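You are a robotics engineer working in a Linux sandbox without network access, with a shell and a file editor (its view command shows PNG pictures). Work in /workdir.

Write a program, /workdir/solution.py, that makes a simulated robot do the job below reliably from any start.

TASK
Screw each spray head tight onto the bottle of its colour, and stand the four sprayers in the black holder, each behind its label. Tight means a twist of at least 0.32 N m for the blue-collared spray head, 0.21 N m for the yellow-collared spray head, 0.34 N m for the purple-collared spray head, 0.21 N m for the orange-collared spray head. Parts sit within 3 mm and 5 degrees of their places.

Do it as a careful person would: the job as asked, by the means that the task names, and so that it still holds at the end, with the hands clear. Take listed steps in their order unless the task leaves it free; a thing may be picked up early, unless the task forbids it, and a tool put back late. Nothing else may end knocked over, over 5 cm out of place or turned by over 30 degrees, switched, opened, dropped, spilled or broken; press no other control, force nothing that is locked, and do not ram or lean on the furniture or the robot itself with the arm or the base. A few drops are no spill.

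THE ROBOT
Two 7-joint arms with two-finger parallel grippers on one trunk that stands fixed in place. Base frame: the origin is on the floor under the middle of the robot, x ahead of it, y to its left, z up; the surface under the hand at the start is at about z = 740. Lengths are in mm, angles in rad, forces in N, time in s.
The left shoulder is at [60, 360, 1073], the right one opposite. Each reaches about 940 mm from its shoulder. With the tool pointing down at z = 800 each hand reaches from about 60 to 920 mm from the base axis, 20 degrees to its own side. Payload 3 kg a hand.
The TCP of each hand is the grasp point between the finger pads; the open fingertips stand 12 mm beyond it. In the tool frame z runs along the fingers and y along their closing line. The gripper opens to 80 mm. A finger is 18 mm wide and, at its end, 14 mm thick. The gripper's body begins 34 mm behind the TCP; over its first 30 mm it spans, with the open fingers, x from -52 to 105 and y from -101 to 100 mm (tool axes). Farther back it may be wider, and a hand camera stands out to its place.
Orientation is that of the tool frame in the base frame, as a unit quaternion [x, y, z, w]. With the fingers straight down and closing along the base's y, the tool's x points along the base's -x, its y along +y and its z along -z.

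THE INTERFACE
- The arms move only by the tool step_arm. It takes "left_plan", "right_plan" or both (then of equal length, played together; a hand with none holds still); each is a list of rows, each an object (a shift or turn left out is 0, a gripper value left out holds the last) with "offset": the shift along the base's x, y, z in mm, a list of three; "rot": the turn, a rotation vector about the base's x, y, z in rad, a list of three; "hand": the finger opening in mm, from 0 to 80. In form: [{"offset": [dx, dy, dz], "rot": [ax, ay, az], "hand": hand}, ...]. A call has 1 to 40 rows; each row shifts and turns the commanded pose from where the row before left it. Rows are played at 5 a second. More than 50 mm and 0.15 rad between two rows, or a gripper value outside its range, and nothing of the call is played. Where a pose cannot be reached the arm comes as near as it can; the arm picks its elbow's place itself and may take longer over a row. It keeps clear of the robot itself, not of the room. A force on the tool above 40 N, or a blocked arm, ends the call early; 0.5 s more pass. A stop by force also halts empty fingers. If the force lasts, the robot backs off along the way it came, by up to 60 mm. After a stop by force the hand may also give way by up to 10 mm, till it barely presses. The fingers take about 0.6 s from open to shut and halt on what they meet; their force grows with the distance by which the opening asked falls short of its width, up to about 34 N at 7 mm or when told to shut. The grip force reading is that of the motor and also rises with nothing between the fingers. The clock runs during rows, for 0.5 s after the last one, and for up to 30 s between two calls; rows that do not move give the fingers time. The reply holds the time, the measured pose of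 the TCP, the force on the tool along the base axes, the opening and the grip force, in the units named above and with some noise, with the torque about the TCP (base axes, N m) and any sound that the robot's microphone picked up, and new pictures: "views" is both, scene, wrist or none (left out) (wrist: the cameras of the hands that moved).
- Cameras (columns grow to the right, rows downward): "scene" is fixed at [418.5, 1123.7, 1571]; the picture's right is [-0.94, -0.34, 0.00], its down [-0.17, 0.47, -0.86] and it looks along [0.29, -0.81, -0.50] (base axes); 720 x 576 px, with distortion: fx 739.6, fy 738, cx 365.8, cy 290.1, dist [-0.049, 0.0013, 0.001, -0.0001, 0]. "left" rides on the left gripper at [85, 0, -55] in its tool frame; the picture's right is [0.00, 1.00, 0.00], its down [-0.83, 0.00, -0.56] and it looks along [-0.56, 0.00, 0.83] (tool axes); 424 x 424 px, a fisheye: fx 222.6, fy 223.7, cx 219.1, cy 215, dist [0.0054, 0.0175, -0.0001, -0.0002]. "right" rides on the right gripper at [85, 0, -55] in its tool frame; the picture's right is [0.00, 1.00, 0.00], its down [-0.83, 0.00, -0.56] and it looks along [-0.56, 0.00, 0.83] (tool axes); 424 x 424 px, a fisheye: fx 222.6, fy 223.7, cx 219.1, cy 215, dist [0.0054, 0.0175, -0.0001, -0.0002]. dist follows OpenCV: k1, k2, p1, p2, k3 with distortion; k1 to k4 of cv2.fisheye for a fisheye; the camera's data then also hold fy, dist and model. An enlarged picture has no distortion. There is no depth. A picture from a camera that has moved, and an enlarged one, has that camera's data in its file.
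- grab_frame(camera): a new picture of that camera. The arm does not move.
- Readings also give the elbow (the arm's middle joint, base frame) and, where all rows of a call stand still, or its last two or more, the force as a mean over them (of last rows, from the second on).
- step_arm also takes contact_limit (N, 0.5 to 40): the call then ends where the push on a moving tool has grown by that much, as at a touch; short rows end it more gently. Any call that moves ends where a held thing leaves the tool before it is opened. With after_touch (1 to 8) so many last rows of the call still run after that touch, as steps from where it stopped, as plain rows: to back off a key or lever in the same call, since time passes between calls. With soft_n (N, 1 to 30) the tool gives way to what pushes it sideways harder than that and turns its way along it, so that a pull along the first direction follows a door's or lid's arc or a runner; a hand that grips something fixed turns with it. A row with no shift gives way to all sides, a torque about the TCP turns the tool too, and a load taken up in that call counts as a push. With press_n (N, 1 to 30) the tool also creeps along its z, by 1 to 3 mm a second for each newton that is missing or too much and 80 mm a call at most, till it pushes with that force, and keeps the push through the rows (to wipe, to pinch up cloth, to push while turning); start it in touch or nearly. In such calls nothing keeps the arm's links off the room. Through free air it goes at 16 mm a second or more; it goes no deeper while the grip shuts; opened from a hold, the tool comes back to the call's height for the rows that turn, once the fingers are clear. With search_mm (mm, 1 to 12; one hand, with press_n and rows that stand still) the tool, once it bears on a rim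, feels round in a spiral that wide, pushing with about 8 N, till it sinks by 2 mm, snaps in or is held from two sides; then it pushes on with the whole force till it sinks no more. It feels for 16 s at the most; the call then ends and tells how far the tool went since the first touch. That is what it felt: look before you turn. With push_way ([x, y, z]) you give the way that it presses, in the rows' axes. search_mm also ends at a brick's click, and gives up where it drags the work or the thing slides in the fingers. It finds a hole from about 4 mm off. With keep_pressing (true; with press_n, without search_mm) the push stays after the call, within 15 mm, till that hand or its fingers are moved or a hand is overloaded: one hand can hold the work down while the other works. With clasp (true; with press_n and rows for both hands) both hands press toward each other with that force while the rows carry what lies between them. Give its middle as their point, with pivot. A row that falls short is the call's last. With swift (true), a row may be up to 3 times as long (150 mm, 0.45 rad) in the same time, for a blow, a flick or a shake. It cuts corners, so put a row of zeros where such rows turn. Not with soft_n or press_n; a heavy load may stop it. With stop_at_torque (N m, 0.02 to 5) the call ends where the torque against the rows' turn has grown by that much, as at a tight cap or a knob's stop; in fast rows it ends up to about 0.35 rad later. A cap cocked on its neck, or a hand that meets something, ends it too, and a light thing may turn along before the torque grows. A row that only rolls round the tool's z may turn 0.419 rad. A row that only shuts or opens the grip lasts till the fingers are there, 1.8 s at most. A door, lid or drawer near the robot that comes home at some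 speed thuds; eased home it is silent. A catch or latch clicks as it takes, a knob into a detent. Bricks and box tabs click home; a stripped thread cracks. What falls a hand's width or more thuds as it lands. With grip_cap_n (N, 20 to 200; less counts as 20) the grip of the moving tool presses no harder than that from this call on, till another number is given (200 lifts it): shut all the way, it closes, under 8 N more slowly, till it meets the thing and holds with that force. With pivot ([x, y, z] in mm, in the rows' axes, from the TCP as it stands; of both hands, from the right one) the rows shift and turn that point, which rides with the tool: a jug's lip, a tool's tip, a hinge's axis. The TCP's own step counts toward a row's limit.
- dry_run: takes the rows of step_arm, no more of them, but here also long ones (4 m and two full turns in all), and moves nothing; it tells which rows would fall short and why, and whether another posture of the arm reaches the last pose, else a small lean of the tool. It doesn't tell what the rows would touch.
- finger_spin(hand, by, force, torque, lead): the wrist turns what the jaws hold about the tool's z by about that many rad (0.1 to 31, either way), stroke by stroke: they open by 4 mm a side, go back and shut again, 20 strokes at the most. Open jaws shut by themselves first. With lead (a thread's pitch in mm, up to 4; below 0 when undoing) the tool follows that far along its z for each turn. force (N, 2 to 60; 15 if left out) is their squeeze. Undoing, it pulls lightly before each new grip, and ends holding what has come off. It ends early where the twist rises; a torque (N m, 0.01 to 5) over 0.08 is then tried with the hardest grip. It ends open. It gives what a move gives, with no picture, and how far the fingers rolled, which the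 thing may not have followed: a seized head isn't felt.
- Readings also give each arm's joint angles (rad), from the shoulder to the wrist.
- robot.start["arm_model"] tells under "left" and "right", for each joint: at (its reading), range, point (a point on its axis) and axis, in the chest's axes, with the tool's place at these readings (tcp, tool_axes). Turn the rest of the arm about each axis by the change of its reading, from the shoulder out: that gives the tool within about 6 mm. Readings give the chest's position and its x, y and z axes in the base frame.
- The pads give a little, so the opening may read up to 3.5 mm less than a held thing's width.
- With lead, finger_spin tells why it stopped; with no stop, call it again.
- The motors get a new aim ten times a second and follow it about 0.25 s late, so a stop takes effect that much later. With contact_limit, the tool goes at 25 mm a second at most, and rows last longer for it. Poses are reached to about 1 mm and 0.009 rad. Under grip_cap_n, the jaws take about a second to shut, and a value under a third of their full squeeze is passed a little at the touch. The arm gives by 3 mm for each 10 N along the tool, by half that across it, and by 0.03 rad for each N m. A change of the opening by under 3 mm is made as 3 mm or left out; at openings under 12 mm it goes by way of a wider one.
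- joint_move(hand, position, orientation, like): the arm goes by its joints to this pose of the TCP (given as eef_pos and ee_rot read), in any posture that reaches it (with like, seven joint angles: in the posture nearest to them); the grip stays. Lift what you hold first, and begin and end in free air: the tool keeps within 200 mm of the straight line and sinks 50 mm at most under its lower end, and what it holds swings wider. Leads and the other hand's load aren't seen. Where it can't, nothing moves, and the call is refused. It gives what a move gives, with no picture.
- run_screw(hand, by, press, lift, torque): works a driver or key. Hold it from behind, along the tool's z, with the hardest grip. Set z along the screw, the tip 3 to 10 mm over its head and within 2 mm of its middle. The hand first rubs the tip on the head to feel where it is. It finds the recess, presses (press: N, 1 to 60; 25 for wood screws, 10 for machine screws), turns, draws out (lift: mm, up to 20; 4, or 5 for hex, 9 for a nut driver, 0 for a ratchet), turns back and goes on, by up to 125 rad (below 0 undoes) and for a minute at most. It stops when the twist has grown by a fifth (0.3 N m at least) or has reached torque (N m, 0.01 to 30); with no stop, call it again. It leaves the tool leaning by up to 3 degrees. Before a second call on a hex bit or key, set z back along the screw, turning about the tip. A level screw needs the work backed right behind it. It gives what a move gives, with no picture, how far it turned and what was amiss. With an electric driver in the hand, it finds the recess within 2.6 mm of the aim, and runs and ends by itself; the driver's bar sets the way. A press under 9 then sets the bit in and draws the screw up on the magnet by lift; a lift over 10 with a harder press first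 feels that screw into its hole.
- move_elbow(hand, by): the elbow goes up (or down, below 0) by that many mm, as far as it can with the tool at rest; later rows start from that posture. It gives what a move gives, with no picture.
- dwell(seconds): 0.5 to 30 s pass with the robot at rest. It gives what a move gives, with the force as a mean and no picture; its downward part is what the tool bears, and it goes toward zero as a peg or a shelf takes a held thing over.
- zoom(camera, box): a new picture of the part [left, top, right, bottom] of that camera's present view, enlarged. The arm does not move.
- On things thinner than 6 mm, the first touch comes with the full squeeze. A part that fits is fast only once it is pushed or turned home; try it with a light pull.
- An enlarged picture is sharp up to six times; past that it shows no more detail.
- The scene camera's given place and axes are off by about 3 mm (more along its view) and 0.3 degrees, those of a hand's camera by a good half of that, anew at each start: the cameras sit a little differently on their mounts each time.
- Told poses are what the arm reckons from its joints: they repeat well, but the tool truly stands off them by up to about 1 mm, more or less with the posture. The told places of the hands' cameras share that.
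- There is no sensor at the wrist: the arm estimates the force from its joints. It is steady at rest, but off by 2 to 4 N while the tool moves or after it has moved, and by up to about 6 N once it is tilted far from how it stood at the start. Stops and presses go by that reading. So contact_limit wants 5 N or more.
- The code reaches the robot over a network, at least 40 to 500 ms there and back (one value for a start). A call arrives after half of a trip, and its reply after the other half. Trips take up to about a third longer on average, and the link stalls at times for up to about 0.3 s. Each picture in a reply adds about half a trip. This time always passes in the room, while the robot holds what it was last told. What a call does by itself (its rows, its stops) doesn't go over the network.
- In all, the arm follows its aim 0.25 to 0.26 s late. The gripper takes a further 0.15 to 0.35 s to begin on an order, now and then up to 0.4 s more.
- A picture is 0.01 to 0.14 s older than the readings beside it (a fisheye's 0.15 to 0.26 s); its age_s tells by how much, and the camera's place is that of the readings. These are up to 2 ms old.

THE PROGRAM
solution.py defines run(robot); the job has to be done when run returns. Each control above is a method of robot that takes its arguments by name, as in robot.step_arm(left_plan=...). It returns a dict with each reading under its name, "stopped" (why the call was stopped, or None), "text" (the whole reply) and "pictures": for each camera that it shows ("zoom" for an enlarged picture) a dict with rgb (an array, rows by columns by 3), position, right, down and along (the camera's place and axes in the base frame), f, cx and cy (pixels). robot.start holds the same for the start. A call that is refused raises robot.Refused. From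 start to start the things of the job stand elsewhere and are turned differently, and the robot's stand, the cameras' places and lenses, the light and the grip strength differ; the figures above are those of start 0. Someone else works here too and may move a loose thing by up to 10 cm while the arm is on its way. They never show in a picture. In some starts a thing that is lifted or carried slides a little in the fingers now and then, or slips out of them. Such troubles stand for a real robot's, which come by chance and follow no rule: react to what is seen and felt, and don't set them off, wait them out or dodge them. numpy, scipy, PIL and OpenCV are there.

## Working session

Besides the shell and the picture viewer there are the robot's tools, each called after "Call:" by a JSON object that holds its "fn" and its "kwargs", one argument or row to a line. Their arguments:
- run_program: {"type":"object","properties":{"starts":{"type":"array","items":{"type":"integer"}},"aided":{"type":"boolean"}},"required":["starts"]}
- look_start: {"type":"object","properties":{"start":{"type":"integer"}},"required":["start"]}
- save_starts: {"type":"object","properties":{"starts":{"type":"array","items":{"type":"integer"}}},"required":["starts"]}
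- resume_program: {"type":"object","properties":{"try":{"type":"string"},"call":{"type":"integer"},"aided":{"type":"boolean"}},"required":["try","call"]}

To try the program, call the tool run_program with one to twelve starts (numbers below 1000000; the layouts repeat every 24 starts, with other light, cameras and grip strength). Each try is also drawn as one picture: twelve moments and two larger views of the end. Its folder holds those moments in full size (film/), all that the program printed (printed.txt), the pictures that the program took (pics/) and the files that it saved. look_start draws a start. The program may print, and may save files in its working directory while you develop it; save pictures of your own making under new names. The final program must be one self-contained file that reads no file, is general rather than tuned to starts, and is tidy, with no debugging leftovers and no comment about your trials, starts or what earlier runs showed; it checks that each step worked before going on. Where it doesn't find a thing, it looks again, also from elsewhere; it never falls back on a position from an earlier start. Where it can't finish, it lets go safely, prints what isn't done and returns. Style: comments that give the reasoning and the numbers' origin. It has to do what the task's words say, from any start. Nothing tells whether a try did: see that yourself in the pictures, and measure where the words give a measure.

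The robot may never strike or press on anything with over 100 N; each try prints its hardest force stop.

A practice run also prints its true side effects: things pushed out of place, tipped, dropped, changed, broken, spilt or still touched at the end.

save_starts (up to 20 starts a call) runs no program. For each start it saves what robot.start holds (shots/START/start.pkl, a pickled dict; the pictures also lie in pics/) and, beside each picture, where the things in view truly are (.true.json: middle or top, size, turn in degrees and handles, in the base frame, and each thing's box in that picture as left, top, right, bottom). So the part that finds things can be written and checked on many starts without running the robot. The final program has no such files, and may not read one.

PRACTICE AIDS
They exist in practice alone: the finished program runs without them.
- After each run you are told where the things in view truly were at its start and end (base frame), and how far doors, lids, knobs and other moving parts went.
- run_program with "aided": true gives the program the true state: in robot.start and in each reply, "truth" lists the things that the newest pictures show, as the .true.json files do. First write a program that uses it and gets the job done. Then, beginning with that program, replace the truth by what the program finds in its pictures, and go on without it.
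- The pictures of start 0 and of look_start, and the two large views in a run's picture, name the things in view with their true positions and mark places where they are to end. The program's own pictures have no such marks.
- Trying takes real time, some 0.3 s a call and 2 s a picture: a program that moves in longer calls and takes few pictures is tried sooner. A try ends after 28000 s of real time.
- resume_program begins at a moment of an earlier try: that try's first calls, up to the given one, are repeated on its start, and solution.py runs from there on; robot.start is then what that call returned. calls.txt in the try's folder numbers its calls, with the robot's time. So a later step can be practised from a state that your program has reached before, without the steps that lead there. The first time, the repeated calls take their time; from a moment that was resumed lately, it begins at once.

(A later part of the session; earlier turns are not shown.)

```bash
cd /workdir && sed -n 1,300p src/60_job.py
```

```text
# ---------------------------------------------------------------------------------------------
# Picking up and setting down
# ---------------------------------------------------------------------------------------------

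STANDOFF = 60.0  # mm back from a grasp: clear of the thing, and with all of it in the picture
HOVER = 12.0  # mm over the table at which things are carried
OVER_CUPS = 42.0  # mm over the cups' floor; the holder rises 30 above it
DRAW = 140.0  # mm by which a head is raised: the tube is 117 long, and a ring 10 deep


def room_for(hand, pose, opening, obstacles):
    """The least gap of an open hand on its way in to a pose."""
    room = AMPLE
    for back in (0, 15, 35, STANDOFF):
        room = min(room, obstacles.gap(apply(pose @ shift(z=-back), hand_skin(hand, opening))))
        if room < 0:
            break
    return room


class Handler:
    def __init__(self, cell):
        self.cell, self.hands = cell, cell.hands
        self.origins = {}  # for each hand, the pose from which it took its load

    def choose(self, thing, grasps, goals, hands=HANDS, rise=OVER_CUPS, start=None):
        """The easiest (hand, grasp, goal) for taking a thing to one of the goals, or None."""
        start = thing.pose if start is None else start
        obstacles = self.cell.obstacles(thing)
        itself = Obstacles([Thing(thing.name, thing.parts, np.eye(4))])
        grasps = [grasp for grasp in grasps if (start @ grasp.pose)[2, 2] < 0.2]
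        options = []
        for hand in hands:
            rooms = [room_for(hand, start @ grasp.pose, grasp.opening, obstacles) for grasp in grasps]
            usable = [(grasp, room) for grasp, room in zip(grasps, rooms)
                      if room > 2.5 and room_for(hand, grasp.pose, grasp.opening, itself) > 0.5]
            goals = list(goals) if usable else goals
            if not usable or not goals:
                continue
            poses = np.array([start, *goals])[:, None] @ np.array([grasp.pose for grasp, _ in usable])
            joints, slack = self.hands.arms[hand].solve(
                [poses, poses @ shift(z=-STANDOFF), shift(z=rise) @ poses])
            joints = joints.reshape(3, *poses.shape[:2], 7)[0]
            slack = slack.reshape(3, *poses.shape[:2]).min(0)
            for k, g in np.argwhere(np.minimum(slack[0], slack[1:]) > 0.12) + (1, 0):
                grasp, room = usable[g]
                # Slack counts up to 0.6 rad and room up to 15 mm; much twisting counts against.
                merit = (min(slack[0, g], slack[k, g], 0.6) + 0.25 * np.log(min(room, 15))
                         - grasp.penalty - 0.02 * abs(joints[k, g] - joints[0, g]).sum())
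                options.append((merit, hand, grasp, room, goals[k - 1], joints[[0, k], g]))
        for _, hand, grasp, room, goal, joints in sorted(options, key=lambda option: -option[0]):
            if (obstacles.gap(self.hands.arms[hand].forearm(joints), FOREARM_RADIUS) > 3
                    and room_for(hand, goal @ grasp.pose, grasp.opening, obstacles) > min(room / 2, 8)):
                return hand, grasp, goal
        return None

    def measure(self, hand, things, ball=None, cameras=None):
        """Look closely at things, and put their poses right as this hand reckons them."""
        middle, radius = ball or things[0].ball()
        before = [thing.pose for thing in things]
        views = []
        # If the usual cameras do not do, the others join in.
        cameras = cameras or HANDS
        for group in (cameras, [camera for camera in (*HANDS, "scene") if camera not in cameras]):
            views += self.cell.close_ups(group, middle, radius + 15)
            for view in views:
                # Each arm stands up to 1 mm off its told pose; the working one is the reference.
                view.doubt = {hand: 0.3, OTHER[hand]: 2.0}.get(view.camera, view.doubt)
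            if self.cell.match(things, views, 15) > MATCHED:
                if self.hands.load(hand) in things:
                    self.hands.attach(hand, self.hands.load(hand))
                return
            for thing, pose in zip(things, before):
                thing.pose = pose
        raise Trouble(f"the {' or the '.join(thing.name for thing in things)} is not where it was")

    def close_in(self, hand, thing, grasp):
        """Go to a thing, look whether it is still there, and shut the jaws on it."""
        hands = self.hands
        if abs(hands.opening(hand) - grasp.opening) > 2:
            hands.grip(hand, grasp.opening)
        self.cell.travel(hand, thing.pose @ grasp.pose @ shift(z=-STANDOFF))
        self.measure(hand, [thing], cameras=[hand, "scene"] if isinstance(thing, Head) else [hand])
        hands.move(hand, thing.pose @ grasp.pose @ shift(z=-35))
        hands.move(hand, thing.pose @ grasp.pose, step=5, within=0.7, contact_limit=TOUCH)
        hands.grip(hand, 0)
        # The pads give, so that the opening reads up to 3.5 mm short, and a bottle's side slopes.
        if not max(1, 0.85 * grasp.width - 3.5) < hands.opening(hand) < 1.05 * grasp.width + 2.5:
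            raise Trouble(f"the {hand} hand missed the {thing.name}")

    def take(self, hand, thing, grasp):
        self.close_in(hand, thing, grasp)
        self.hands.attach(hand, thing)
        self.origins[hand] = thing.pose

    def lift(self, hand, height):
        self.hands.move(hand, shift(z=height) @ self.hands.pose(hand), step=12, within=2)

    def lift_out(self, hand):
        """Raise what was just taken; a lying head is left to travel, which can wriggle it out."""
        hands, thing = self.hands, self.hands.load(hand)
        if not isinstance(thing, Head):
            self.lift(hand, HOVER if upright(thing) else 60)
        elif thing.threaded():
            hands.move(hand, hands.holding_at(hand, thing.pose @ shift(z=DRAW)), step=12, within=2)
        else:
            self.measure(hand, [thing], cameras=[hand])

    def release(self, hand, opening):
        """Open the jaws and draw the hand back, as far as the rack and the holder allow."""
        tool, fixtures, back = self.hands.pose(hand), self.cell.obstacles(*self.cell.loose), 0
        while back < STANDOFF and fixtures.gap(apply(tool @ shift(z=-back - 10), hand_skin(hand, opening))) > 0:
            back += 10
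        self.hands.loads.pop(hand, None)
        self.hands.grip(hand, opening)
        self.hands.move(hand, tool @ shift(z=-back), within=5)

    def let_go(self, hand):
        """Free a hand. Its load is left on what is just under it, or else where it came from."""
        hands, thing = self.hands, self.hands.load(hand)
        if thing and clearance(thing) > 20:
            rise = DRAW if place(self.origins[hand])[2] > TABLE + 100 else HOVER
            self.cell.travel(hand, hands.holding_at(hand, shift(z=rise) @ self.origins[hand]))
        if thing and clearance(thing) > 1.5:
            hands.lower(hand, clearance(thing) + 2)
        self.release(hand, min(80, round(hands.opening(hand)) + 10))

    def set_down(self, hand, goal, opening):
        """Carry a hand's load to a pose on the table and leave it there."""
        hands, thing = self.hands, self.hands.load(hand)
        self.cell.travel(hand, hands.holding_at(hand, shift(z=HOVER) @ goal))
        self.measure(hand, [thing], cameras=[hand])
        hands.move(hand, hands.holding_at(hand, shift(z=5) @ goal), step=5)
        hands.lower(hand, 12)
        self.release(hand, opening)
        self.measure(hand, [thing], cameras=[hand])

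    def transfer(self, thing, hand, grasp, goal):
        self.cell.stand_by(OTHER[hand], place(thing.pose), place(goal))
        self.take(hand, thing, grasp)
        self.lift_out(hand)
        self.set_down(hand, goal, grasp.opening)


# ---------------------------------------------------------------------------------------------
# The job
# ---------------------------------------------------------------------------------------------

# Places for the two cameras and what they aim at, in the holder's frame. The first pair covers
# the bench; the others look in behind whatever hides something from it.
LOOKOUTS = [{"left": ((-240, 250, 430), (-30, 160, 0)), "right": ((-240, -220, 430), (-50, -250, 60))},
            {"left": ((-130, 330, 400), (-100, 80, 0)), "right": ((-150, -420, 420), (-80, -200, 0))},
            {"left": ((-380, 120, 380), (-80, 40, 0)), "right": ((-380, -330, 380), (-80, -200, 0))}]
WAIST = 95.0  # height at which the left hand holds a bottle: 58 mm wide, and below the trigger
PRESS = 20.0  # N; pressed down so hard, a bottle stands still against the thread's friction
IN_CUP = 10.0  # mm from a cup's middle; a bottle has up to 6 of play there
CENTRED = (1.5, 1.5, 2.0, 2.5)  # mm, for one setting after another; the task allows 3


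class Job:
    def __init__(self, robot):
        self.cell = Cell(robot)
        self.hands, self.handler = self.cell.hands, Handler(self.cell)
        self.bottles = {colour: Bottle(colour) for colour in COLOURS}
        self.heads = {colour: Head(colour) for colour in COLOURS}
        self.sprayers = {}
        self.cell.loose += [*self.bottles.values(), *self.heads.values()]
        self.uncalibrated = set(HANDS)

    # Looking over the bench

    def find_holder(self):
        cell = self.cell
        for x, y in ((None, None), (480, -60), (420, -250), (560, 60)):
            for hand, side in (("left", 270), ("right", -270)) if x else ():
                cell.travel(hand, shift(x, y + side, TABLE + 390) @ DOWN)
            cell.balance()
            cell.find_holder(cell.overview())
            if cell.labels:
                return
        raise Trouble("the holder and its labels are not to be seen")

    def look_out(self, lookout):
        """Take both cameras up to their places, the lower one first."""
        for hand in sorted(HANDS, key=lambda hand: place(self.hands.pose(hand))[2]):
            self.cell.watch(hand, *apply(self.cell.holder.pose, lookout[hand]))
            if hand in self.uncalibrated and self.hands.opening(hand) > 79.5 and self.cell.calibrate(hand):
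                self.uncalibrated.remove(hand)

    def survey(self):
        """Confirm where the loose things are, and search for those that are not there."""
        cell = self.cell
        if not cell.labels:
            self.find_holder()
        missing = [thing for thing in cell.loose if thing not in map(self.hands.load, HANDS)]
        for lookout in LOOKOUTS:
            self.look_out(lookout)
            views = cell.overview()
            if not self.sprayers:
                cell.match([cell.holder], views)
            for thing in missing:
                if thing.pose is not None and not cell.confirm(thing, views):
                    thing.pose = None
            missing = [thing for thing in missing if thing.pose is None and not cell.find(thing, views)]
            if not missing:
                break
        if cell.rack.pose is None:
            cell.find_rack()

    # A place to work

    def waist_grasp(self, thing, pose):
        """How the left hand can hold a bottle that stands at this pose, or None."""
        foot = shift(*place(pose))
        if self.hands.arms["right"].solve([foot @ shift(z=z) @ DOWN for z in (180, 340)])[1].min() < 0.2:
            return None
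        # The nozzle sweeps a circle of 65 mm.
        if Obstacles(self.cell.known(thing, *map(self.hands.load, HANDS))).gap(
                apply(foot, [(0, 0, z) for z in (30, 90, 150)]), 65) < 10:
            return None
        # From the left and 22 degrees down, which keeps the camera below the hand off the table.
        grasps = [Grasp(inverse(pose) @ foot @ shift(z=WAIST) @ turn(z=side * DEG) @ tilted(68)
                        @ shift(z=-1), 59, 80, abs(side + 100) / 300) for side in range(-140, -69, 10)]
        choice = self.handler.choose(thing, grasps, [pose], ["left"], start=pose)
        return choice and choice[1]

    def crowding(self, point):
        """By how many mm a point is within the room that an arm needs round a lying head."""
        return sum(max(0, 400 - length(place(head.pose) - point)) for head in self.lying_heads())

    def lying_heads(self):
        return [thing for thing in self.cell.known() if isinstance(thing, Head) and not thing.threaded()]

    def free_spots(self):
        """Spots on the bench in front of the holder, those between the two arms first."""
        spots = itertools.product((-175, -205, -235), range(-210, 211, 30))
        return [apply(self.cell.holder.pose, (x, y, 0))
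                for x, y in sorted(spots, key=lambda spot: 2 * abs(spot[0] + 175) + abs(spot[1] + 90))]

    def plan_standing(self, thing):
        """How to stand a bottle where both hands can work on it: () if it does, None if no way."""
        if upright(thing) and place(thing.pose)[2] < TABLE + 2 and self.waist_grasp(thing, thing.pose):
            return ()
        for spot in sorted(self.free_spots(), key=self.crowding):
            foot = shift(*spot[:2], TABLE)
            if self.waist_grasp(thing, foot @ turn(z=-90 * DEG)):
                goals = [foot @ turn(z=angle * DEG) for angle in range(0, 360, 30)]
                return self.handler.choose(thing, thing.grasps(), goals)
        return None

    def stand_for_work(self, thing):
        plan = self.plan_standing(thing)
        if plan is None:
            raise Trouble(f"the {thing.name} cannot be brought to a place for work")
        if plan:
            self.handler.transfer(thing, *plan)

    # Putting a head on

    def plan_freeing(self, head):
        """How to lay a head that lies in a corner out in the open, or None."""
        rest = min(Head.rests[1:], key=lambda pose: abs(pose[2, 1] - head.pose[2, 1]))
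        others, skin = Obstacles(self.cell.known(head)), head.skin()
        goals = (shift(*spot[:2]) @ turn(z=angle * DEG) @ rest
                 for spot in self.free_spots() for angle in range(0, 360, 45))
        goals = (goal for goal in goals if others.gap(apply(goal, skin)) > 25
                 and others.gap(place(goal)[None] + (0, 0, 90), 105) > 5
                 and self.handler.choose(head, head.grasps(), [goal], start=goal))
        return self.handler.choose(head, head.makeshift_grasps(), itertools.islice(goals, 12))

    def plan_fetching(self, head, bottle):
        """How to take a head to a seat on the bottle, or None; best with the hand that will screw."""
        seats = bottle.seats()
        return (self.handler.choose(head, head.grasps(), seats, ["right"], rise=DRAW)
                or self.handler.choose(head, head.grasps(), seats, ["left"], rise=DRAW))

    def fetch(self, head, bottle):
        """Get a head into a hand in such a way that it can be put on the bottle."""
        plan = self.plan_fetching(head, bottle)
        freeing = None if plan else self.plan_freeing(head)
        if freeing:
            self.handler.transfer(head, *freeing)
            plan = self.plan_fetching(head, bottle)
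        if not plan:
            raise Trouble(f"the {head.name} cannot be got hold of")
        hand, grasp, _ = plan
        self.cell.stand_by(OTHER[hand], place(head.pose), place(bottle.pose))
        self.handler.take(hand, head, grasp)
        self.handler.lift_out(hand)

    def clear_corner(self, cup):
        """Fetch out any cornered head that a sprayer in this cup would wall in."""
        for head in self.lying_heads():
            if (length(place(head.pose) - place(cup)) < 185
                    and not self.handler.choose(head, head.grasps(), [head.pose])):
                plan = self.plan_freeing(head)
                if plan:
                    self.handler.transfer(head, *plan)
```

```bash
cd /workdir && sed -n 300,600p src/60_job.py
```

```text
                    self.handler.transfer(head, *plan)

    def mount(self, colour):
        """Feed a head's tube into its bottle and drop its collar over the neck."""
        hands, handler, cell = self.hands, self.handler, self.cell
        head, bottle = self.heads[colour], self.bottles[colour]
        if head not in map(hands.load, HANDS):
            self.fetch(head, bottle)
        hand = next(hand for hand in HANDS if hands.load(hand) is head)
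        seats, obstacles = bottle.seats(), cell.obstacles(head)
        tools = np.array([hands.holding_at(hand, seat) for seat in seats])
        arm = hands.arms[hand]
        joints, slack = arm.solve([tools, shift(z=DRAW) @ tools])
        room = np.array([min(room_for(hand, tool, 42, obstacles), obstacles.gap(arm.forearm(posture), FOREARM_RADIUS))
                         for tool, posture in zip(tools, joints)])
        slack = slack.reshape(2, -1).min(0)
        # With the jaws closing along y, this hand's camera looks square to the other hand's.
        merit = np.minimum(slack, 0.4) + np.minimum(room, 3) / 4 + np.minimum(room, 12) / 50 + 0.25 * abs(tools[:, 1, 1])
        facing = turn(z=heading(seats[merit.argmax()]))

        def over_mouth(height, x=0.0, y=0.0):
            mouth = shift(*place(bottle.pose)) @ shift(z=bottle.height)
            return hands.holding_at(hand, mouth @ facing @ shift(x, y, height))

        bend, _, tip = -np.array(TUBE[-1])
        cell.stand_by(OTHER[hand], place(bottle.pose))
        cell.travel(hand, over_mouth(tip + 25, bend))
        handler.measure(hand, [head, bottle], (apply(bottle.pose, (0, 0, 200)), 140))
        hands.move(hand, over_mouth(tip + 8, bend), within=1)
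        hands.move(hand, over_mouth(tip - 25, bend), step=5, contact_limit=TOUCH)
        hands.move(hand, over_mouth(8), step=5, contact_limit=TOUCH)
        # The collar has under 1 mm of play, about what the arm misses by, and sliding it on the rim
        # would drag the light bottle along. So it hops, on a spiral round where the neck is seen.
        for hop in range(16):
            handler.measure(hand, [head, bottle], (apply(bottle.pose, (0, 0, 140)), 65))
            x, y = 0.4 * max(hop - 1, 0) ** 0.5 * np.array([np.cos(2.4 * hop), np.sin(2.4 * hop)])
            hands.move(hand, over_mouth(2.5, x, y), step=5, within=0.35)
            hands.lower(hand, 15)
            if place(head.pose)[2] < TABLE + bottle.height - SLIPPED_ON / 2:
                break
        else:
            raise Trouble(f"the {head.name} does not go onto the neck")
        sprayer = self.sprayers[colour] = Sprayer(colour, shift(*place(bottle.pose)) @ facing)
        cell.loose = [sprayer] + [thing for thing in cell.loose if thing not in (head, bottle)]
        hands.attach(hand, sprayer)
        if hand != "right" or hands.pose(hand)[2, 2] > -0.995:
            handler.release(hand, 42)

    # Screwing

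    def roll_left(self):
        """How far the right wrist can still turn clockwise, with 0.2 rad to spare."""
        return self.hands.arms["right"].high[6] - self.hands.joints("right")[6] - 0.2

    def regrip(self, sprayer):
        """Take hold of the head the way round that leaves the wrist the longest stroke."""
        if self.hands.load("right"):
            self.handler.release("right", 40)
        grasps = shroud_grasps(sprayer.collar)
        joints, slack = self.hands.arms["right"].solve([sprayer.pose @ grasp.pose for grasp in grasps])
        self.handler.take("right", sprayer, grasps[np.where(slack > 0.15, joints[:, 6], 9).argmin()])

    def turning_rows(self, sprayer, angle):
        """Rows that turn the right hand clockwise about the bottle's axis."""
        axis, tool = apply(sprayer.pose, (0, 0, sprayer.collar)), self.hands.pose("right")
        angles = np.linspace(0, angle, int(angle / ROW_TURN) + 2)[1:]
        return self.hands.rows("right", [turn_about(axis, -part) @ tool for part in angles])

    def run_down(self, sprayer, angle):
        """Turn the head by this much, pressing the bottle onto the table to keep it still."""
        turned = 0.0
        while angle - turned > 0.02:
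            if not self.hands.load("right") or self.roll_left() < min(1.0, angle - turned):
                self.regrip(sprayer)
            stroke = min(self.roll_left(), angle - turned)
            standing = sprayer.pose @ turn(z=-stroke)
            # The still rows let the push build up before the turn begins.
            stopped = self.hands.play("right", [{}] * 4 + self.turning_rows(sprayer, stroke), press_n=PRESS)
            if stopped:
                raise Trouble(stopped)
            turned += stroke
            sprayer.seat(min(SEATED, sprayer.height - sprayer.collar
                             + (SEATED - SLIPPED_ON) * stroke / (2 * np.pi)))
            sprayer.pose = standing
            self.handler.release("right", 40)

    def twist(self):
        """The twist between the hands in N m, but for an offset; each arm's estimate is rough."""
        state = self.hands.state
        return (state["right_ft_torque"][2] - state["left_ft_torque"][2]) / 2

    def tighten(self, sprayer, limit):
        """With both hands holding, turn in small steps until the twist is ample; False if never."""
        hands = self.hands
        slack_twist, width, ample = self.twist(), hands.opening("right"), 0
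        for _ in range(int(limit / (3 * DEG))):
            prised = hands.opening("right") > width + 0.5
            stopped = hands.play("right", self.turning_rows(sprayer, 3 * DEG) + [{}, {}])
            if stopped:
                raise Trouble(stopped)
            # The readings wander by 0.15 N m, so a second sign is awaited: the flat head prises the
            # jaws open once the twist exceeds their squeeze times the pads' width, about 0.55 N m.
            twist = self.twist() - slack_twist
            ample = ample + 1 if twist > TIGHT[sprayer.colour] + 0.15 else 0
            if ample >= 2 and (prised or twist > 1) or ample >= 10:
                return True
        return False

    def screw(self, sprayer):
        """Run the head down and tighten it.

        The trigger would strike a hand that held the bottle all the way round, so the left hand
        holds on only while the nozzle points away from it.
        """
        cell, handler = self.cell, self.handler
        least = 400 * DEG if sprayer.height - sprayer.collar < SEATED else 0.0
        for _ in range(4):
            waist = self.waist_grasp(sprayer, shift(*place(sprayer.pose)) @ turn(z=-90 * DEG))
            if not waist:
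                raise Trouble(f"the left hand has no room at the {sprayer.name}")
            approach = turn(z=-90 * DEG) @ waist.pose
            away = np.arctan2(approach[1, 2], approach[0, 2])
            cell.stand_by("left", place(sprayer.pose))
            self.run_down(sprayer, least + (heading(sprayer.pose) - least - away - 60 * DEG) % (2 * np.pi))
            self.regrip(sprayer)
            handler.close_in("left", sprayer, waist._replace(pose=turn(z=-heading(sprayer.pose)) @ approach))
            sprayer.tight = self.tighten(sprayer, min(120 * DEG, self.roll_left()))
            handler.release("right", 40)
            handler.release("left", 80)
            if sprayer.tight:
                return
            least = 0.0
        raise Trouble(f"the head of the {sprayer.name} does not come tight")

    # Into the holder

    def off_centre(self, sprayer):
        """How far a sprayer's foot is from the middle of its cup's floor; inf if it leans."""
        if sprayer.pose is None or lean(sprayer.pose) > 3 * DEG:
            return np.inf
        return length(place(sprayer.pose) - place(self.cell.cup(sprayer.colour)))

    def plan_shelving(self, sprayer):
        """How to take a sprayer to its cup, or None; best with the nozzle pointing from the label."""
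        cup = self.cell.cup(sprayer.colour)
        neighbours = Obstacles(self.cell.known(sprayer, self.cell.holder))
        if self.off_centre(sprayer) < IN_CUP:
            choices = [[heading(sprayer.pose) - heading(cup)]]
        else:
            choices = [np.arange(-limit, limit + 1, 15) * DEG for limit in (0, 30, 180)]
        for angles in choices:
            goals = [cup @ turn(z=angle) for angle in angles]
            goals = [goal for goal in goals if neighbours.gap(apply(goal, sprayer.skin())) > 3]
            plan = self.handler.choose(sprayer, sprayer.grasps(), goals)
            if plan:
                return plan
        return None

    def shelve(self, sprayer):
        """Stand a sprayer in its cup, or set it anew if it is in there already."""
        hands, handler, cell = self.hands, self.handler, self.cell
        plan = self.plan_shelving(sprayer)
        if not plan:
            self.stand_for_work(sprayer)
            plan = self.plan_shelving(sprayer)
        if not plan:
            raise Trouble(f"no hand can take the {sprayer.name} to its cup")
        hand, grasp, goal = plan
        facing = inverse(cell.cup(sprayer.colour)) @ goal

        def over_floor(height, x=0.0):
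            return cell.cup(sprayer.colour) @ shift(x, 0, height) @ facing

        def measure():
            handler.measure(hand, [sprayer, cell.holder], (apply(sprayer.pose, (0, 0, 70)), 115))

        cell.stand_by(OTHER[hand], place(sprayer.pose), place(goal))
        handler.take(hand, sprayer, grasp)
        if self.off_centre(sprayer) >= IN_CUP:
            handler.lift_out(hand)
            # It stays low, where a fall would not topple it, until it is just before its label.
            before = over_floor(HOVER - CUP_FLOOR, LABEL_X - 58)
            if upright(sprayer) and Obstacles(cell.known(sprayer)).gap(apply(before, sprayer.skin())) > 12:
                cell.travel(hand, hands.holding_at(hand, before))
                measure()
            cell.travel(hand, hands.holding_at(hand, over_floor(OVER_CUPS)))
            measure()
            hands.move(hand, hands.holding_at(hand, over_floor(OVER_CUPS - 10)), step=10, within=1)
        hands.move(hand, hands.holding_at(hand, over_floor(4)), step=5, contact_limit=TOUCH)
        measure()
        hands.move(hand, hands.holding_at(hand, over_floor(3)), step=5, within=0.5)
        hands.lower(hand, 10)
        handler.release(hand, grasp.opening)
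        measure()

    # The whole

    def make(self, colour):
        """Take one colour on from wherever it has got to."""
        if colour not in self.sprayers:
            self.stand_for_work(self.bottles[colour])
            self.mount(colour)
        elif not self.sprayers[colour].tight:
            self.stand_for_work(self.sprayers[colour])
        if not self.sprayers[colour].tight:
            self.screw(self.sprayers[colour])
        self.clear_corner(self.cell.cup(colour))
        for allowed in CENTRED:
            self.shelve(self.sprayers[colour])
            if self.off_centre(self.sprayers[colour]) < allowed:
                return
        raise Trouble(f"the {colour} sprayer does not stand in the middle of its cup")

    def things_of(self, colour):
        return [self.sprayers[colour]] if colour in self.sprayers else [self.bottles[colour], self.heads[colour]]

    def can_begin(self, colour):
        """Whether a bottle can be stood at a place for work, and its head then be got at."""
        head, bottle = self.heads[colour], self.bottles[colour]
        if colour in self.sprayers or head in map(self.hands.load, HANDS):
            return True
        plan, pose = self.plan_standing(bottle), bottle.pose
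        if plan is None:
            return False
        bottle.pose = plan[2] if plan else pose
        possible = self.plan_fetching(head, bottle) or self.plan_freeing(head)
        bottle.pose = pose
        return bool(possible)

    def next_colour(self, left, failures):
        """Work in hand goes first, then lying heads, cups far from those, and near bottles."""
        def rank(colour):
            head = self.heads[colour]
            return (head not in map(self.hands.load, HANDS), failures[colour] // 3,
                    colour not in self.sprayers, head not in self.lying_heads(),
                    self.crowding(place(self.cell.cup(colour))) > 215,
                    length(place(self.things_of(colour)[0].pose) - self.free_spots()[0]))

        found = [colour for colour in left if all(thing.pose is not None for thing in self.things_of(colour))]
        return next(filter(self.can_begin, sorted(found, key=rank)), None)

    def back_off(self, for_good=False):
        """After a mishap: free the hands without dropping anything. An upright head is kept for later."""
        for hand in HANDS[::-1]:
            load = self.hands.load(hand)
            if isinstance(load, Head) and upright(load):
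                self.handler.lift(hand, max(0, TABLE + 285 - place(load.pose)[2]))
                if not for_good:
                    continue
            if load or place(self.hands.pose(hand))[2] < TABLE + 220:
                self.handler.let_go(hand)

    def run(self):
        left, failures = list(COLOURS), Counter()
        while failures.total() < 16:
            colour = None
            try:
                self.back_off()
                self.survey()
                left = [colour for colour in COLOURS
                        if colour in left or self.off_centre(self.sprayers[colour]) > 8]
                if not left:
                    return
                colour = self.next_colour(left, failures)
                if not colour:
                    raise Trouble("none of the remaining things is found and within reach")
                self.make(colour)
                left.remove(colour)
            except (Trouble, self.cell.robot.Refused) as trouble:
                print(f"Looking again: {trouble}")
                failures[colour] += 1
                if failures[None] > 4:
                    break
        with suppress(Trouble, self.cell.robot.Refused):
            self.back_off(for_good=True)
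            self.look_out(LOOKOUTS[0])
        for colour in left:
            print(f"Not done: the {colour} sprayer")


def run(robot):
    Job(robot).run()
```

```bash
cd /workdir && cat dev/lib.py dev/debug.py build.sh dev/mk.py dev/ed.py dev/s.sh
```

```text
import sys,glob,pickle,json,time
sys.path.insert(0,'/workdir');sys.path.insert(0,'/workdir/dev')
for _f in sorted(glob.glob('/workdir/src/*.py')): exec(compile(open(_f).read(),_f,'exec'))
from rect import hs,vs
np.set_printoptions(precision=2,suppress=True,linewidth=160)
def rpose(st,h):
    T=np.eye(4);T[:3,:3]=Rotation.from_quat(st[h+'_ee_rot']).as_matrix();T[:3,3]=st[h+'_eef_pos'];return T
def draw(view,things,others=(),k=1.5,white=False,edges=False):
    im=np.clip(view.rgb[:,:,::-1]*190,0,255).astype(np.uint8);im=cv2.resize(im,None,fx=k,fy=k,interpolation=cv2.INTER_CUBIC)
    def dots(P,c):
        for u in (view.project(P)+.5)*k-.5:
            if np.isfinite(u).all() and abs(u).max()<5000: cv2.circle(im,tuple(np.round(u*16).astype(int)),12,c,-1,cv2.LINE_AA,4)
    for t in things:
        for tint in {p.tint for p in t.parts}:
            if tint is None and not white: continue
            P,N=outline(t,tint,view,others)
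            if len(P):
                dots(P,(0,255,0) if tint else (0,0,255))
                if edges and tint:
                    o,_=find_edges(view,tint,P,N,3);dots(P+N*o[:,None],(255,0,255))
    return im
def desc(T):
    return f'({T[0,3]:.1f},{T[1,3]:.1f},{T[2,3]:.1f}) head {heading(T)/DEG:.1f} lean {lean(T)/DEG:.1f}'
def table_white(pic):
    v=View(pic,np.ones(3),0,0,1)
    g=np.array([(x,y,TABLE) for x in range(480,860,10) for y in range(-260,100,10)]);u=v.project(g);u=u[v.contains(u)]
    c=sample(v.rgb,u[None])[0];m=c.min(1);return np.median(c[m>=np.percentile(m,60)],0)
def logviews(path):
    L=pickle.load(open(path+'/log.pkl','rb'));W={};C={}
    n=int(path.split('start')[-1]);s=pickle.load(open(f'/workdir/shots/{n}/start.pkl','rb'))
    for c in('left','right','scene'):
        W[c]=table_white(s['pictures'][c])
        if c!='scene':
            T=rpose(s,c);t=Thing('p',PAD_PARTS,T);fit({t:(T,[5,5,5,1e-4,1e-4,1e-4])},[View(s['pictures'][c],W[c],c,0,1e-3)],[],4);C[c]=-place(inverse(T)@t.pose)
    out=[]
    for e in L:
        c=[k for k in W if e['tag'].startswith(k)][0]
        cor=0 if c=='scene' else rpose(e['st'],c)[:3,:3]@C[c]
        v=View(e['pic'],W[c],c,(c,tuple(np.round(np.array(e['pic']['position'])/10))),8 if c=='scene' else .4,cor)
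        v.hands=[Thing(h,finger_parts(round(e['st'][h+'_grip_width']))+HAND_PARTS,rpose(e['st'],h)) for h in HANDS];v.e=e
        out.append(v)
    return out
def rectv(v,F,ur,vr,s=8,grid=5):
    us=np.arange(ur[0],ur[1],1/s);ws=np.arange(vr[1],vr[0],-1/s);uu,vv=np.meshgrid(us,ws)
    P=apply(F,np.c_[uu.ravel(),0*uu.ravel(),vv.ravel()])
    im=np.clip(sample(v.rgb,v.project(P).reshape(*uu.shape,2))[:,:,::-1]*200,0,255).astype(np.uint8).copy();o=im.copy()
    U=range(int(np.ceil(ur[0]/grid))*grid,ur[1],grid);Vv=range(int(np.ceil(vr[0]/grid))*grid,vr[1],grid)
    for u in U: c=int(round((u-ur[0])*s));cv2.line(o,(c,0),(c,9999),(0,160,0),1)
    for w in Vv: c=int(round((vr[1]-w)*s));cv2.line(o,(0,c),(9999,c),(0,160,0),1)
    im=cv2.addWeighted(im,.7,o,.3,0)
    for u in U: cv2.putText(im,str(u),(int((u-ur[0])*s)+1,12),0,.38,(0,0,255),1)
    for w in Vv: cv2.putText(im,str(w),(0,int((vr[1]-w)*s)-1),0,.38,(0,0,255),1)
    return im
def resid(things,views,others,reach=2.0):
    tot=[];w=[]
    for v in views:
        for t in things:
            for tint in {p.tint for p in t.parts if p.tint}:
                P,N=outline(t,tint,v,list(others)+v.hands)
                if len(P): o,px=find_edges(v,tint,P,N,reach);tot+=list(np.minimum(abs(np.nan_to_num(o,nan=1.5)),1.5));w+=list(1/(.3+px))
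    return np.average(tot,weights=w)
def descend(f,x,steps=(.8,.4,.2),between=None):
    x=np.array(x,float)
    for s in steps:
        if between: between(x)
        b=f(x)
        for i in range(len(x)):
            for d in(s,-s):
                ok=False
                while True:
                    y=x.copy();y[i]+=d;c=f(y)
                    if c<b-1e-4: x,b,ok=y,c,True
                    else: break
                if ok: break
        print(s,round(b,3),x.round(1).tolist(),flush=True)
    return x
def loadv(path):
    d=pickle.load(open(path,'rb'));V=[View(*a) for a in d['views']]
    for v,x in zip(V,d['doubts']): v.doubt=x
    T={}
    for n,p in d['poses'].items():
        if n.endswith('-arm'): continue
        if n in HANDS: t=Thing(n,hand_parts(n,round(d['state'][n+'_grip_width'])),p)
        elif n=='holder': t=Thing(n,holder_parts(['orange','purple','yellow','blue']),p)
        elif n=='rack': t=Thing(n,rack_parts(),p)
        else:
            c,k=n.split()
            if k=='sprayer': t=Sprayer(c,p);t.seat(t.height-d['collars'][n])
            else: t=(Head if k=='head' else Bottle)(c);t.pose=p
        T[n]=t
    return d,V,T
def err(t,truth):
    if t.pose is None or ' ' not in t.name: return ''
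    c, kind = t.name.split(); o = ''
    for k, n, m in (('bottle', c + ' bottle', (0, 0, PROFILES[c][-1][0] / 2)), ('head', c + '-collared spray head', (16.7, 0, -28 + getattr(t, 'collar', 0)))):
        tr = truth.get(n)
        if tr and kind in (k, 'sprayer'): o += f" e{k[0]}{np.round(apply(t.pose, m) - tr['centre'], 1).tolist()} y{tr.get('yaw'):.0f} t{tr.get('tilt')}".replace(', ', ',')
    return o
class FakeRobot:
    Refused=KeyError
    def __init__(s,n): s.start=pickle.load(open(f'/workdir/shots/{n%24}/start.pkl','rb'))
def cellv(path):
    d,V,T=loadv(path);c=Cell(FakeRobot(int(path.split('start')[-1].split('/')[0])));c.hands.state=d['state'];c.hands.arms={h:Kinematics(dict(c.robot.start,**{k:d['state'][k] for k in ('chest axes','chest position')}),h) for h in HANDS}
    c.holder=T['holder'];c.room.pose=c.holder.pose;c.labels=['orange','purple','yellow','blue']
    if 'rack' in T: c.rack=T['rack']
    c.loose=[t for n,t in T.items() if ' ' in n]
    for h,n in d['loads'].items(): c.hands.attach(h,T[n])
    return d,V,T,c
def drawq(view,things,others=(),k=1.5):
    im=np.clip(view.rgb[:,:,::-1]*190,0,255).astype(np.uint8);im=cv2.resize(im,None,fx=k,fy=k,interpolation=cv2.INTER_CUBIC)
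    for t in things:
        for tint in {p.tint for p in t.parts if p.tint}:
            P,N=outline(t,tint,view,others)
            if not len(P): continue
            o,px=find_edges(view,tint,P,N,1.5);ok=np.nan_to_num(abs(o),nan=99)<1+px
            for u,g in zip((view.project(P)+.5)*k-.5,ok): cv2.circle(im,tuple(np.round(u*16).astype(int)),14,(0,255,0) if g else (0,0,255),-1,cv2.LINE_AA,4)
    return im
import re
def jobv(path):
    d,V,T,c=cellv(path);j=Job(c.robot);j.cell=c;j.hands=c.hands;j.handler=Handler(c)
    for col in COLOURS:
        if col+' sprayer' in T: j.sprayers[col]=T[col+' sprayer']
        else: j.heads[col]=T.get(col+' head',j.heads[col]);j.bottles[col]=T.get(col+' bottle',j.bottles[col])
    return d,V,T,j
def before(run,c):
    v=[int(m[1]) for l in open(f'/workdir/runs/{run}/trace.txt') if (m:=re.match(r'   v(\d+) c(\d+)',l)) and int(m[2])<=c][-1]
    return jobv(f'/workdir/runs/{run}/v{v:03d}.pkl')


# ---- development instrumentation (not part of the final program) ----
import pickle, time, traceback
_LOG = open('trace.txt', 'w'); _S = dict(truth={}, n=0, job=None, views=None, t0=time.time(), troubles=0)
def _p(*a): print(*a, file=_LOG, flush=True)
def _d(T): return 'None' if T is None else f'({T[0,3]:.1f},{T[1,3]:.1f},{T[2,3]-TABLE:.1f}) a{heading(T)/DEG:.0f} l{lean(T)/DEG:.1f}'
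def _err(t):
    if t.pose is None or ' ' not in t.name: return ''
    c, kind = t.name.split(); o = ''
    for k, n, m in (('bottle', c + ' bottle', (0, 0, PROFILES[c][-1][0] / 2)), ('head', c + '-collared spray head', (16.7, 0, -28 + getattr(t, 'collar', 0)))):
        tr = _S['truth'].get(n)
        if tr and kind in (k, 'sprayer'): o += f" e{k[0]}{np.round(apply(t.pose, m) - tr['centre'], 1).tolist()} y{tr.get('yaw'):.0f} t{tr.get('tilt')}".replace(', ', ',')
    return o
def _draw(view, things, others):
    im = np.clip(view.rgb[:, :, ::-1] * 190, 0, 255).astype(np.uint8).copy()
    for t in things:
        for tint in {p.tint for p in t.parts}:
            if t.pose is None: continue
            P, N = outline(t, tint, view, others)
            for u in view.project(P) if len(P) else (): cv2.circle(im, tuple(np.round(u * 16).astype(int)), 10, (0, 255, 0) if tint else (0, 0, 255), -1, cv2.LINE_AA, 4)
    return cv2.resize(im, None, fx=424 / im.shape[0], fy=424 / im.shape[0], interpolation=cv2.INTER_AREA)
class _Robot:
    def __init__(s, r): s.r = r; s.start = r.start; s.Refused = r.Refused; s.calls = 0
    def __getattr__(s, n):
        def f(**k):
            r = getattr(s.r, n)(**k); s.calls += 1
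            for t in r.get('truth') or []: _S['truth'][t['name']] = t
            if n == 'dry_run':
                if 'fall short' in r['text']: _p('      dry:', r['text'][:230].replace('\n', ' '))
            elif 'left_eef_pos' in r:
                for l in r['text'].split('\n'):
                    if not l.startswith(('left_', 'right_', 'time_s', 'chest', 'pictures', 'right joints allow', 'left joints allow')) and 'changed by as much' not in l: _p('      |', l[:200])
            return r
        return f
def _wrap(cls, name, after=None, before=None):
    g = getattr(cls, name)
    def f(self, *a, **k):
        if before: before(self, *a, **k)
        t = time.process_time(); r = g(self, *a, **k)
        if after: after(self, r, *a, **k)
        if time.process_time() - t > 8 and name in ('travel', 'choose', 'next_colour'): _p(f'      slow {name} {time.process_time() - t:.0f}s')
        return r
    setattr(cls, name, f)
def _now(): j = _S['job']; return f"[{j.hands.state['time_s']:.0f}s c{j.cell.robot.calls}]"
def _h(hand): h = _S['job'].hands; s = h.state; return f"{hand[0]} {np.round(place(h.pose(hand)) - [0, 0, TABLE], 1).tolist()} w{h.opening(hand)} F{s[hand + '_contact_force']}".replace(', ', ',')
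_fit = fit
def fit(doubts, views, others, reach=10.0):
    r = _fit(doubts, views, others, reach); _S['views'] = views; _S['share'] = r; return r
_View = View.__init__
def _vi(s, picture, white, *a): _View(s, picture, white, *a); s.args = (picture, white, *a)
View.__init__ = _vi
def _snap(tag, things):
    cell = _S['job'].cell; _S['n'] += 1; V = _S['views']
    if V:
        cv2.imwrite(f"v{_S['n']:03d}.jpg", np.hstack([_draw(v, things, cell.in_sight()) for v in V]))
        pickle.dump(dict(white={k: v.tolist() for k, v in cell.white.items()}, corr={k: v.tolist() for k, v in cell.corrections.items()}, tight=[t.name for t in cell.loose if getattr(t, 'tight', 0)], views=[v.args for v in V], doubts=[v.doubt for v in V], things=[t.name for t in things], poses={t.name: t.pose for t in cell.in_sight()}, collars={t.name: t.collar for t in cell.loose if hasattr(t, 'collar')}, state={k: v for k, v in cell.hands.state.items() if k not in ('pictures', 'truth')}, truth=dict(_S['truth']), loads={h: l[0].name for h, l in cell.hands.loads.items()}), open(f"v{_S['n']:03d}.pkl", 'wb'))
    _p(f"   v{_S['n']} c{cell.robot.calls} {tag}", ' | '.join(f"{t.name} {_d(t.pose)} q{_S['share'].get(t, 0):.2f}{_err(t)}" for t in things))
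_measure = Handler.measure
def _m(self, hand, things, *a, **k):
    try: _measure(self, hand, things, *a, **k)
    finally: _snap(hand[0], things)
Handler.measure = _m
_wrap(Cell, 'find', lambda s, r, t, v: _snap(f'find {r}', [t]))
_wrap(Cell, 'calibrate', lambda s, r, h: _p('   calib', h, r, s.corrections[h].round(2).tolist(), round(float(list(_S['share'].values())[0]), 2)))
_wrap(Cell, 'find_rack', lambda s, r: _p('   rack', _d(s.rack.pose), 'holder', _d(s.holder.pose), s.labels))
_wrap(Handler, 'close_in', lambda s, r, h, t, g: _p('   grip', t.name, _h(h), f'tilt {180 - lean(s.hands.pose(h)) / DEG:.0f}', s.hands.joints(h).round(1).tolist()))
_wrap(Hands, 'lower', lambda s, r, h, d: _p('   lower', r, _h(h), _d(s.load(h).pose) if s.load(h) else ''))
_wrap(Hands, 'play', lambda s, r, h, rows, **k: 'press_n' in k and _p('   press', len(rows), _h(h), _err(s.load(h)) if s.load(h) else ''))
_wrap(Job, 'twist', lambda s, r: _p(f"      tw {r:.2f} r{s.hands.state['right_ft_torque'][2]} l{s.hands.state['left_ft_torque'][2]} w{s.hands.opening('right')} {s.hands.opening('left')} F{s.hands.state['right_contact_force']}", [t.get('yaw') for n, t in _S['truth'].items() if s.hands.load('right') and s.hands.load('right').colour in n and 'trig' not in n]))
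for _n in ('survey', 'fetch', 'stand_for_work', 'mount', 'screw', 'shelve', 'back_off'): _wrap(Job, _n, before=lambda s, *a, _n=_n: _p(_now(), _n, *[getattr(x, 'name', x) for x in a]))
_wrap(Job, 'shelve', lambda s, r, t: _p(f'   DONE {t.name} off {s.off_centre(t):.2f}'))
_wrap(Cell, 'travel'); _wrap(Handler, 'choose'); _wrap(Job, 'next_colour')
def _ti(s, *a):
    Exception.__init__(s, *a); _S['troubles'] += 1
    _p(_now(), 'TROUBLE', *a, '<', ' '.join(f.name for f in traceback.extract_stack()[-9:-1] if f.name not in ('f', '_m')))
    if _S['troubles'] > MAX_TROUBLES: raise KeyboardInterrupt
Trouble.__init__ = _ti
def run(robot):
    r = _Robot(robot)
    if '_R' in globals(): r.start = dict(r.start, pictures={c: robot.grab_frame(camera=c)['pictures'][c] for c in (*HANDS, 'scene')})
    for t in r.start.get('truth') or []: _S['truth'][t['name']] = t
    _S['job'] = Job(r)
    if '_R' in globals(): _restore(_S['job'])
    try: _main(_S['job']) if '_main' in globals() else _S['job'].run()
    except KeyboardInterrupt: pass
    except Exception: _p(traceback.format_exc()); print('CRASH')
    _p(_now(), f"end real {time.time() - _S['t0']:.0f}s cpu {time.process_time():.0f}s")
_wrap(Hands, 'unwind', lambda s, r, h: abs(s.joints(h) - _S['j']).max() > 0.01 and _p('   unwind', _h(h), _S['j'].round(1).tolist(), s.joints(h).round(1).tolist()), lambda s, h: _S.update(j=s.joints(h)))
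#!/bin/bash
cd /workdir
if [ "$1" = final ]; then cat src/*.py > solution.py; else cat src/*.py dev/debug.py $2 > solution.py; echo "MAX_TROUBLES=${1:-2}" >> solution.py; fi
python3 -m py_compile solution.py && wc -l solution.py
# usage: mk.py pkl  -> prints python text restoring job state
import pickle,sys,numpy as np
d=pickle.load(open(sys.argv[1],'rb'))
from scipy.spatial.transform import Rotation
def rpose(st,h):
    T=np.eye(4);T[:3,:3]=Rotation.from_quat(st[h+'_ee_rot']).as_matrix();T[:3,3]=st[h+'_eef_pos'];return T
W={a[2]:np.array(a[1]).tolist() for a in d['views']}
C={a[2]:(rpose(d['state'],a[2])[:3,:3].T@a[5]).tolist() for a in d['views'] if len(a)>5}
W.update(d.get('white',{}));C.update(d.get('corr',{}))
print('_R=',repr(dict(poses={n:p.tolist() for n,p in d['poses'].items()},collars={k:float(v) for k,v in d['collars'].items()},loads=d['loads'],W=W,C=C,tight=d.get('tight',[]))))
print('''
def _restore(job):
    c = job.cell; P = {n: np.array(p) for n, p in _R['poses'].items()}
    c.labels = ['orange', 'purple', 'yellow', 'blue']; c.holder.parts = holder_parts(c.labels); c.room.pose = c.holder.pose = P['holder']; c.rack.pose = P.get('rack')
    for n, z in _R['collars'].items():
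        col = n.split()[0]; s = job.sprayers[col] = Sprayer(col, P.get(n)); s.seat(s.height - z); s.tight = n in _R['tight']
        c.loose = [s] + [t for t in c.loose if not t.name.startswith(col)]
    for t in c.loose: t.pose = P.get(t.name)
    for h, n in _R['loads'].items():
        t = [t for t in c.loose if t.name == n][0]; job.hands.loads[h] = t, inverse(t.pose) @ P[h]; t.pose = job.hands.pose(h) @ inverse(job.hands.loads[h][1])
    c.white.update({k: np.array(v) for k, v in _R['W'].items()}); c.corrections.update({k: np.array(v) for k, v in _R['C'].items()}); job.uncalibrated = set()
''')
def sub(p,*pairs):
    s=open(p).read()
    for a,b in pairs:
        assert s.count(a)==1,(p,a,s.count(a));s=s.replace(a,b)
    open(p,'w').write(s)
def cut(p,a,b,new):
    s=open(p).read();i=s.index(a);j=s.index(b,i) if b else len(s);open(p,'w').write(s[:i]+new+s[j:])
G,S,T,V,P,C,J=['/workdir/src/'+n+'.py' for n in ('10_geometry','20_shapes','25_things','30_vision','40_planning','50_cell','60_job')]
#!/bin/bash
# summary of traces
for r in "$@"; do for d in /workdir/runs/$r*; do echo "== $(basename $d)"; python3 - $d/trace.txt <<'P'
import sys,re
L=open(sys.argv[1]).read().split('\n');o='';st='';n=0
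for i,l in enumerate(L):
    m=re.match(r'\[(\d+)s c(\d+)\] (\w+) ?(.*)',l)
    if l.startswith('   lower') and st in('mount','fetch'): n+=1
    if m:
        if st in('mount','fetch') and n: o+=f'(hops{n})'
        st=m[3];n=0
        if st=='TROUBLE': o+=f'\n  !c{m[2]} '+re.sub(r'_run_\w+ |<module> |run ','',m[4])[:150]+' '+(L[i+1][:150].strip() if L[i+1].startswith('   v') else '')+'\n'
        elif st=='end': o+=f' END {m[1]}s c{m[2]} {m[4]}'
        elif st not in('back_off','survey','fetch'): o+=f' {st[:3]}:{m[4][:1]}{m[2]}'
    elif 'DONE' in l: o+='='+l.split()[-1]
    elif 'find False' in l or 'slow' in l or 'Error' in l or 'calib' in l and 'False' in l or 'dry:' in l: o+='\n  ?'+l.strip()[:170]+'\n'
print(re.sub(r'\n+','\n',o))
P
done; done
```

```bash
cd /workdir && ls runs | tail -12; dev/s.sh 026 2>&1 | cut -c1-260 | head -70
```

```text
023_start6
024_start11
024_start21
024_start8
025_start0
026_start1
026_start10
026_start11
026_start12
026_start2
026_start21
026_start8
== 026_start1

  ?slow next_colour 8s
 sta:y33 mou:y52(hops1) scr:y79 she:y131=0.97 sta:b170
  !c179 the blue bottle is not where it was < stand_for_work transfer take close_in measure v24 c179 l blue bottle (646.3,68.0,-0.0) a-128 l0.0 q0.04 eb[-35.8,45.0,0.7] y-92 t0
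 sta:b190 mou:b208(hops2) scr:b258 she:b337=1.54 she:b369=1.29 sta:o398 mou:o417(hops2) scr:o449 she:o506=0.90 sta:p544 mou:p566(hops1) scr:p594 she:p649=2.38 she:p678=1.49 END 1216s c703 real 1260s cpu 87s
== 026_start10
 sta:y32 mou:y32(hops2) scr:y85 she:y166=0.24 sta:o205 mou:o223(hops1) scr:o250 she:o307=1.22 sta:b344
  ?ValueError: zero-size array to reduction operation minimum which has no identity
 END 608s c355 real 630s cpu 50s
== 026_start11

  ?slow next_colour 9s
 sta:y32 mou:y50(hops2) scr:y99
  !c99 the left hand has no room at the yellow sprayer < make screw 
 sta:y110 scr:y130 she:y206=0.74 sta:o245 mou:o264(hops1) scr:o289 she:o343=0.68 sta:b379 mou:b398(hops2) scr:b429 she:b484=0.86 sta:p522 mou:p542(hops1) scr:p570 she:p625=0.83 END 1156s c665 real 1179s cpu 71s
== 026_start12
 sta:y32 mou:y51
  !c63 the yellow head slipped out of the right hand < mount fetch lift_out move follow play 
 sta:y75 mou:y75(hops1) scr:y104 she:y162=0.78 sta:p198 mou:p219(hops3) scr:p257 she:p315=0.85 sta:o352 mou:o371(hops1) scr:o396 she:o448=0.98
  !c486 none of the remaining things is found and within reach < run 
  !c489 none of the remaining things is found and within reach < run 
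  !c492 none of the remaining things is found and within reach < run 
 END 937s c492 real 979s cpu 77s
== 026_start2
 sta:y32 mou:y32
  !c41 the yellow head is not where it was < mount fetch take close_in measure v9 c41 r yellow head (502.7,-502.6,127.2) a90 l0.1 q0.60 eh[-0.4,-0.9,0.2] y-90 t0
 sta:y48 mou:y48
  !c55 the yellow head is not where it was < mount fetch take close_in measure v10 c55 r yellow head (502.7,-502.6,127.2) a90 l0.1 q0.61 eh[-0.4,-0.9,0.2] y-90 t0
 sta:y62 mou:y62
  !c69 the yellow head is not where it was < mount fetch take close_in measure v11 c69 r yellow head (502.7,-502.6,127.2) a90 l0.1 q0.61 eh[-0.4,-0.9,0.2] y-90 t0
 sta:b76 mou:b96(hops1) scr:b125
  !c167 the left hand finds no way to [ 476. -268.  858.] < make screw close_in travel 
 END 336s c167 real 471s cpu 156s
== 026_start21

  ?slow next_colour 9s
 sta:y32 mou:y51
  ?dry: left hand would fall short: row 8 (row 8: the arm would meet the other arm; short by 12.0 mm and 0.0 rad; no clear posture reaches the last pose from here)
  ?dry: left hand would fall short: row 7 (row 7: the arm would meet the other arm; short by 12.0 mm and 0.0 rad; no clear posture reaches the last pose from here)
  ?dry: left hand would fall short: row 8 (row 8: the arm would meet the other arm; short by 12.0 mm and 0.0 rad; no clear posture reaches the last pose from here)
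  ?dry: left hand would fall short: row 7 (row 7: the arm would meet the other arm; short by 12.0 mm and 0.0 rad; no clear posture reaches the last pose from here)
  ?dry: left hand would fall short: row 8 (row 8: the arm would meet the other arm; short by 12.0 mm and 0.0 rad; no clear posture reaches the last pose from here)
  ?dry: left hand would fall short: row 7 (row 7: the arm would meet the other arm; short by 12.0 mm and 0.0 rad; no clear posture reaches the last pose from here)
  !c57 the left hand finds no way to [ 520.  172. 1153.] < mount fetch transfer stand_by watch travel 
 sta:y67 mou:y67
  ?slow travel 13s
(hops2) scr:y117
  !c177 the left hand finds no way to [648. 170. 858.] < make screw close_in travel 
 sta:y186 scr:y205 she:y256=0.84 sta:o294 mou:o312(hops1) scr:o337 she:o393=0.86 sta:b429 mou:b448(hops1) scr:b475 she:b528=1.24 sta:p568
  !c576 the purple bottle is not where it was < stand_for_work transfer take close_in measure v68 c576 l purple bottle (901.2,249.8,-0.1) a-3 l0.0 q0.05 eb[28.2,46.8,0.7] y-89 t0
 sta:p588 mou:p608(hops1) scr:p636 she:p691=0.80 END 1570s c731 real 1624s cpu 281s
== 026_start8

  ?slow next_colour 8s
 sta:y32 mou:y50(hops1) scr:y76
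  !c120 the left hand finds no way to [614. 177. 858.] < make screw close_in travel 
 sta:y129 scr:y129 she:y191=0.56 sta:p229 mou:p249(hops3) scr:p288
  !c329 the left hand finds no way to [570. 165. 858.] < make screw close_in travel 
 sta:p338 scr:p338
  !c349 the left hand finds no way to [570. 165. 858.] < make screw close_in travel 
 sta:p358 scr:p358
  !c367 the left hand finds no way to [570. 166. 858.] < make screw close_in travel 
 END 763s c367 real 1197s cpu 489s
```

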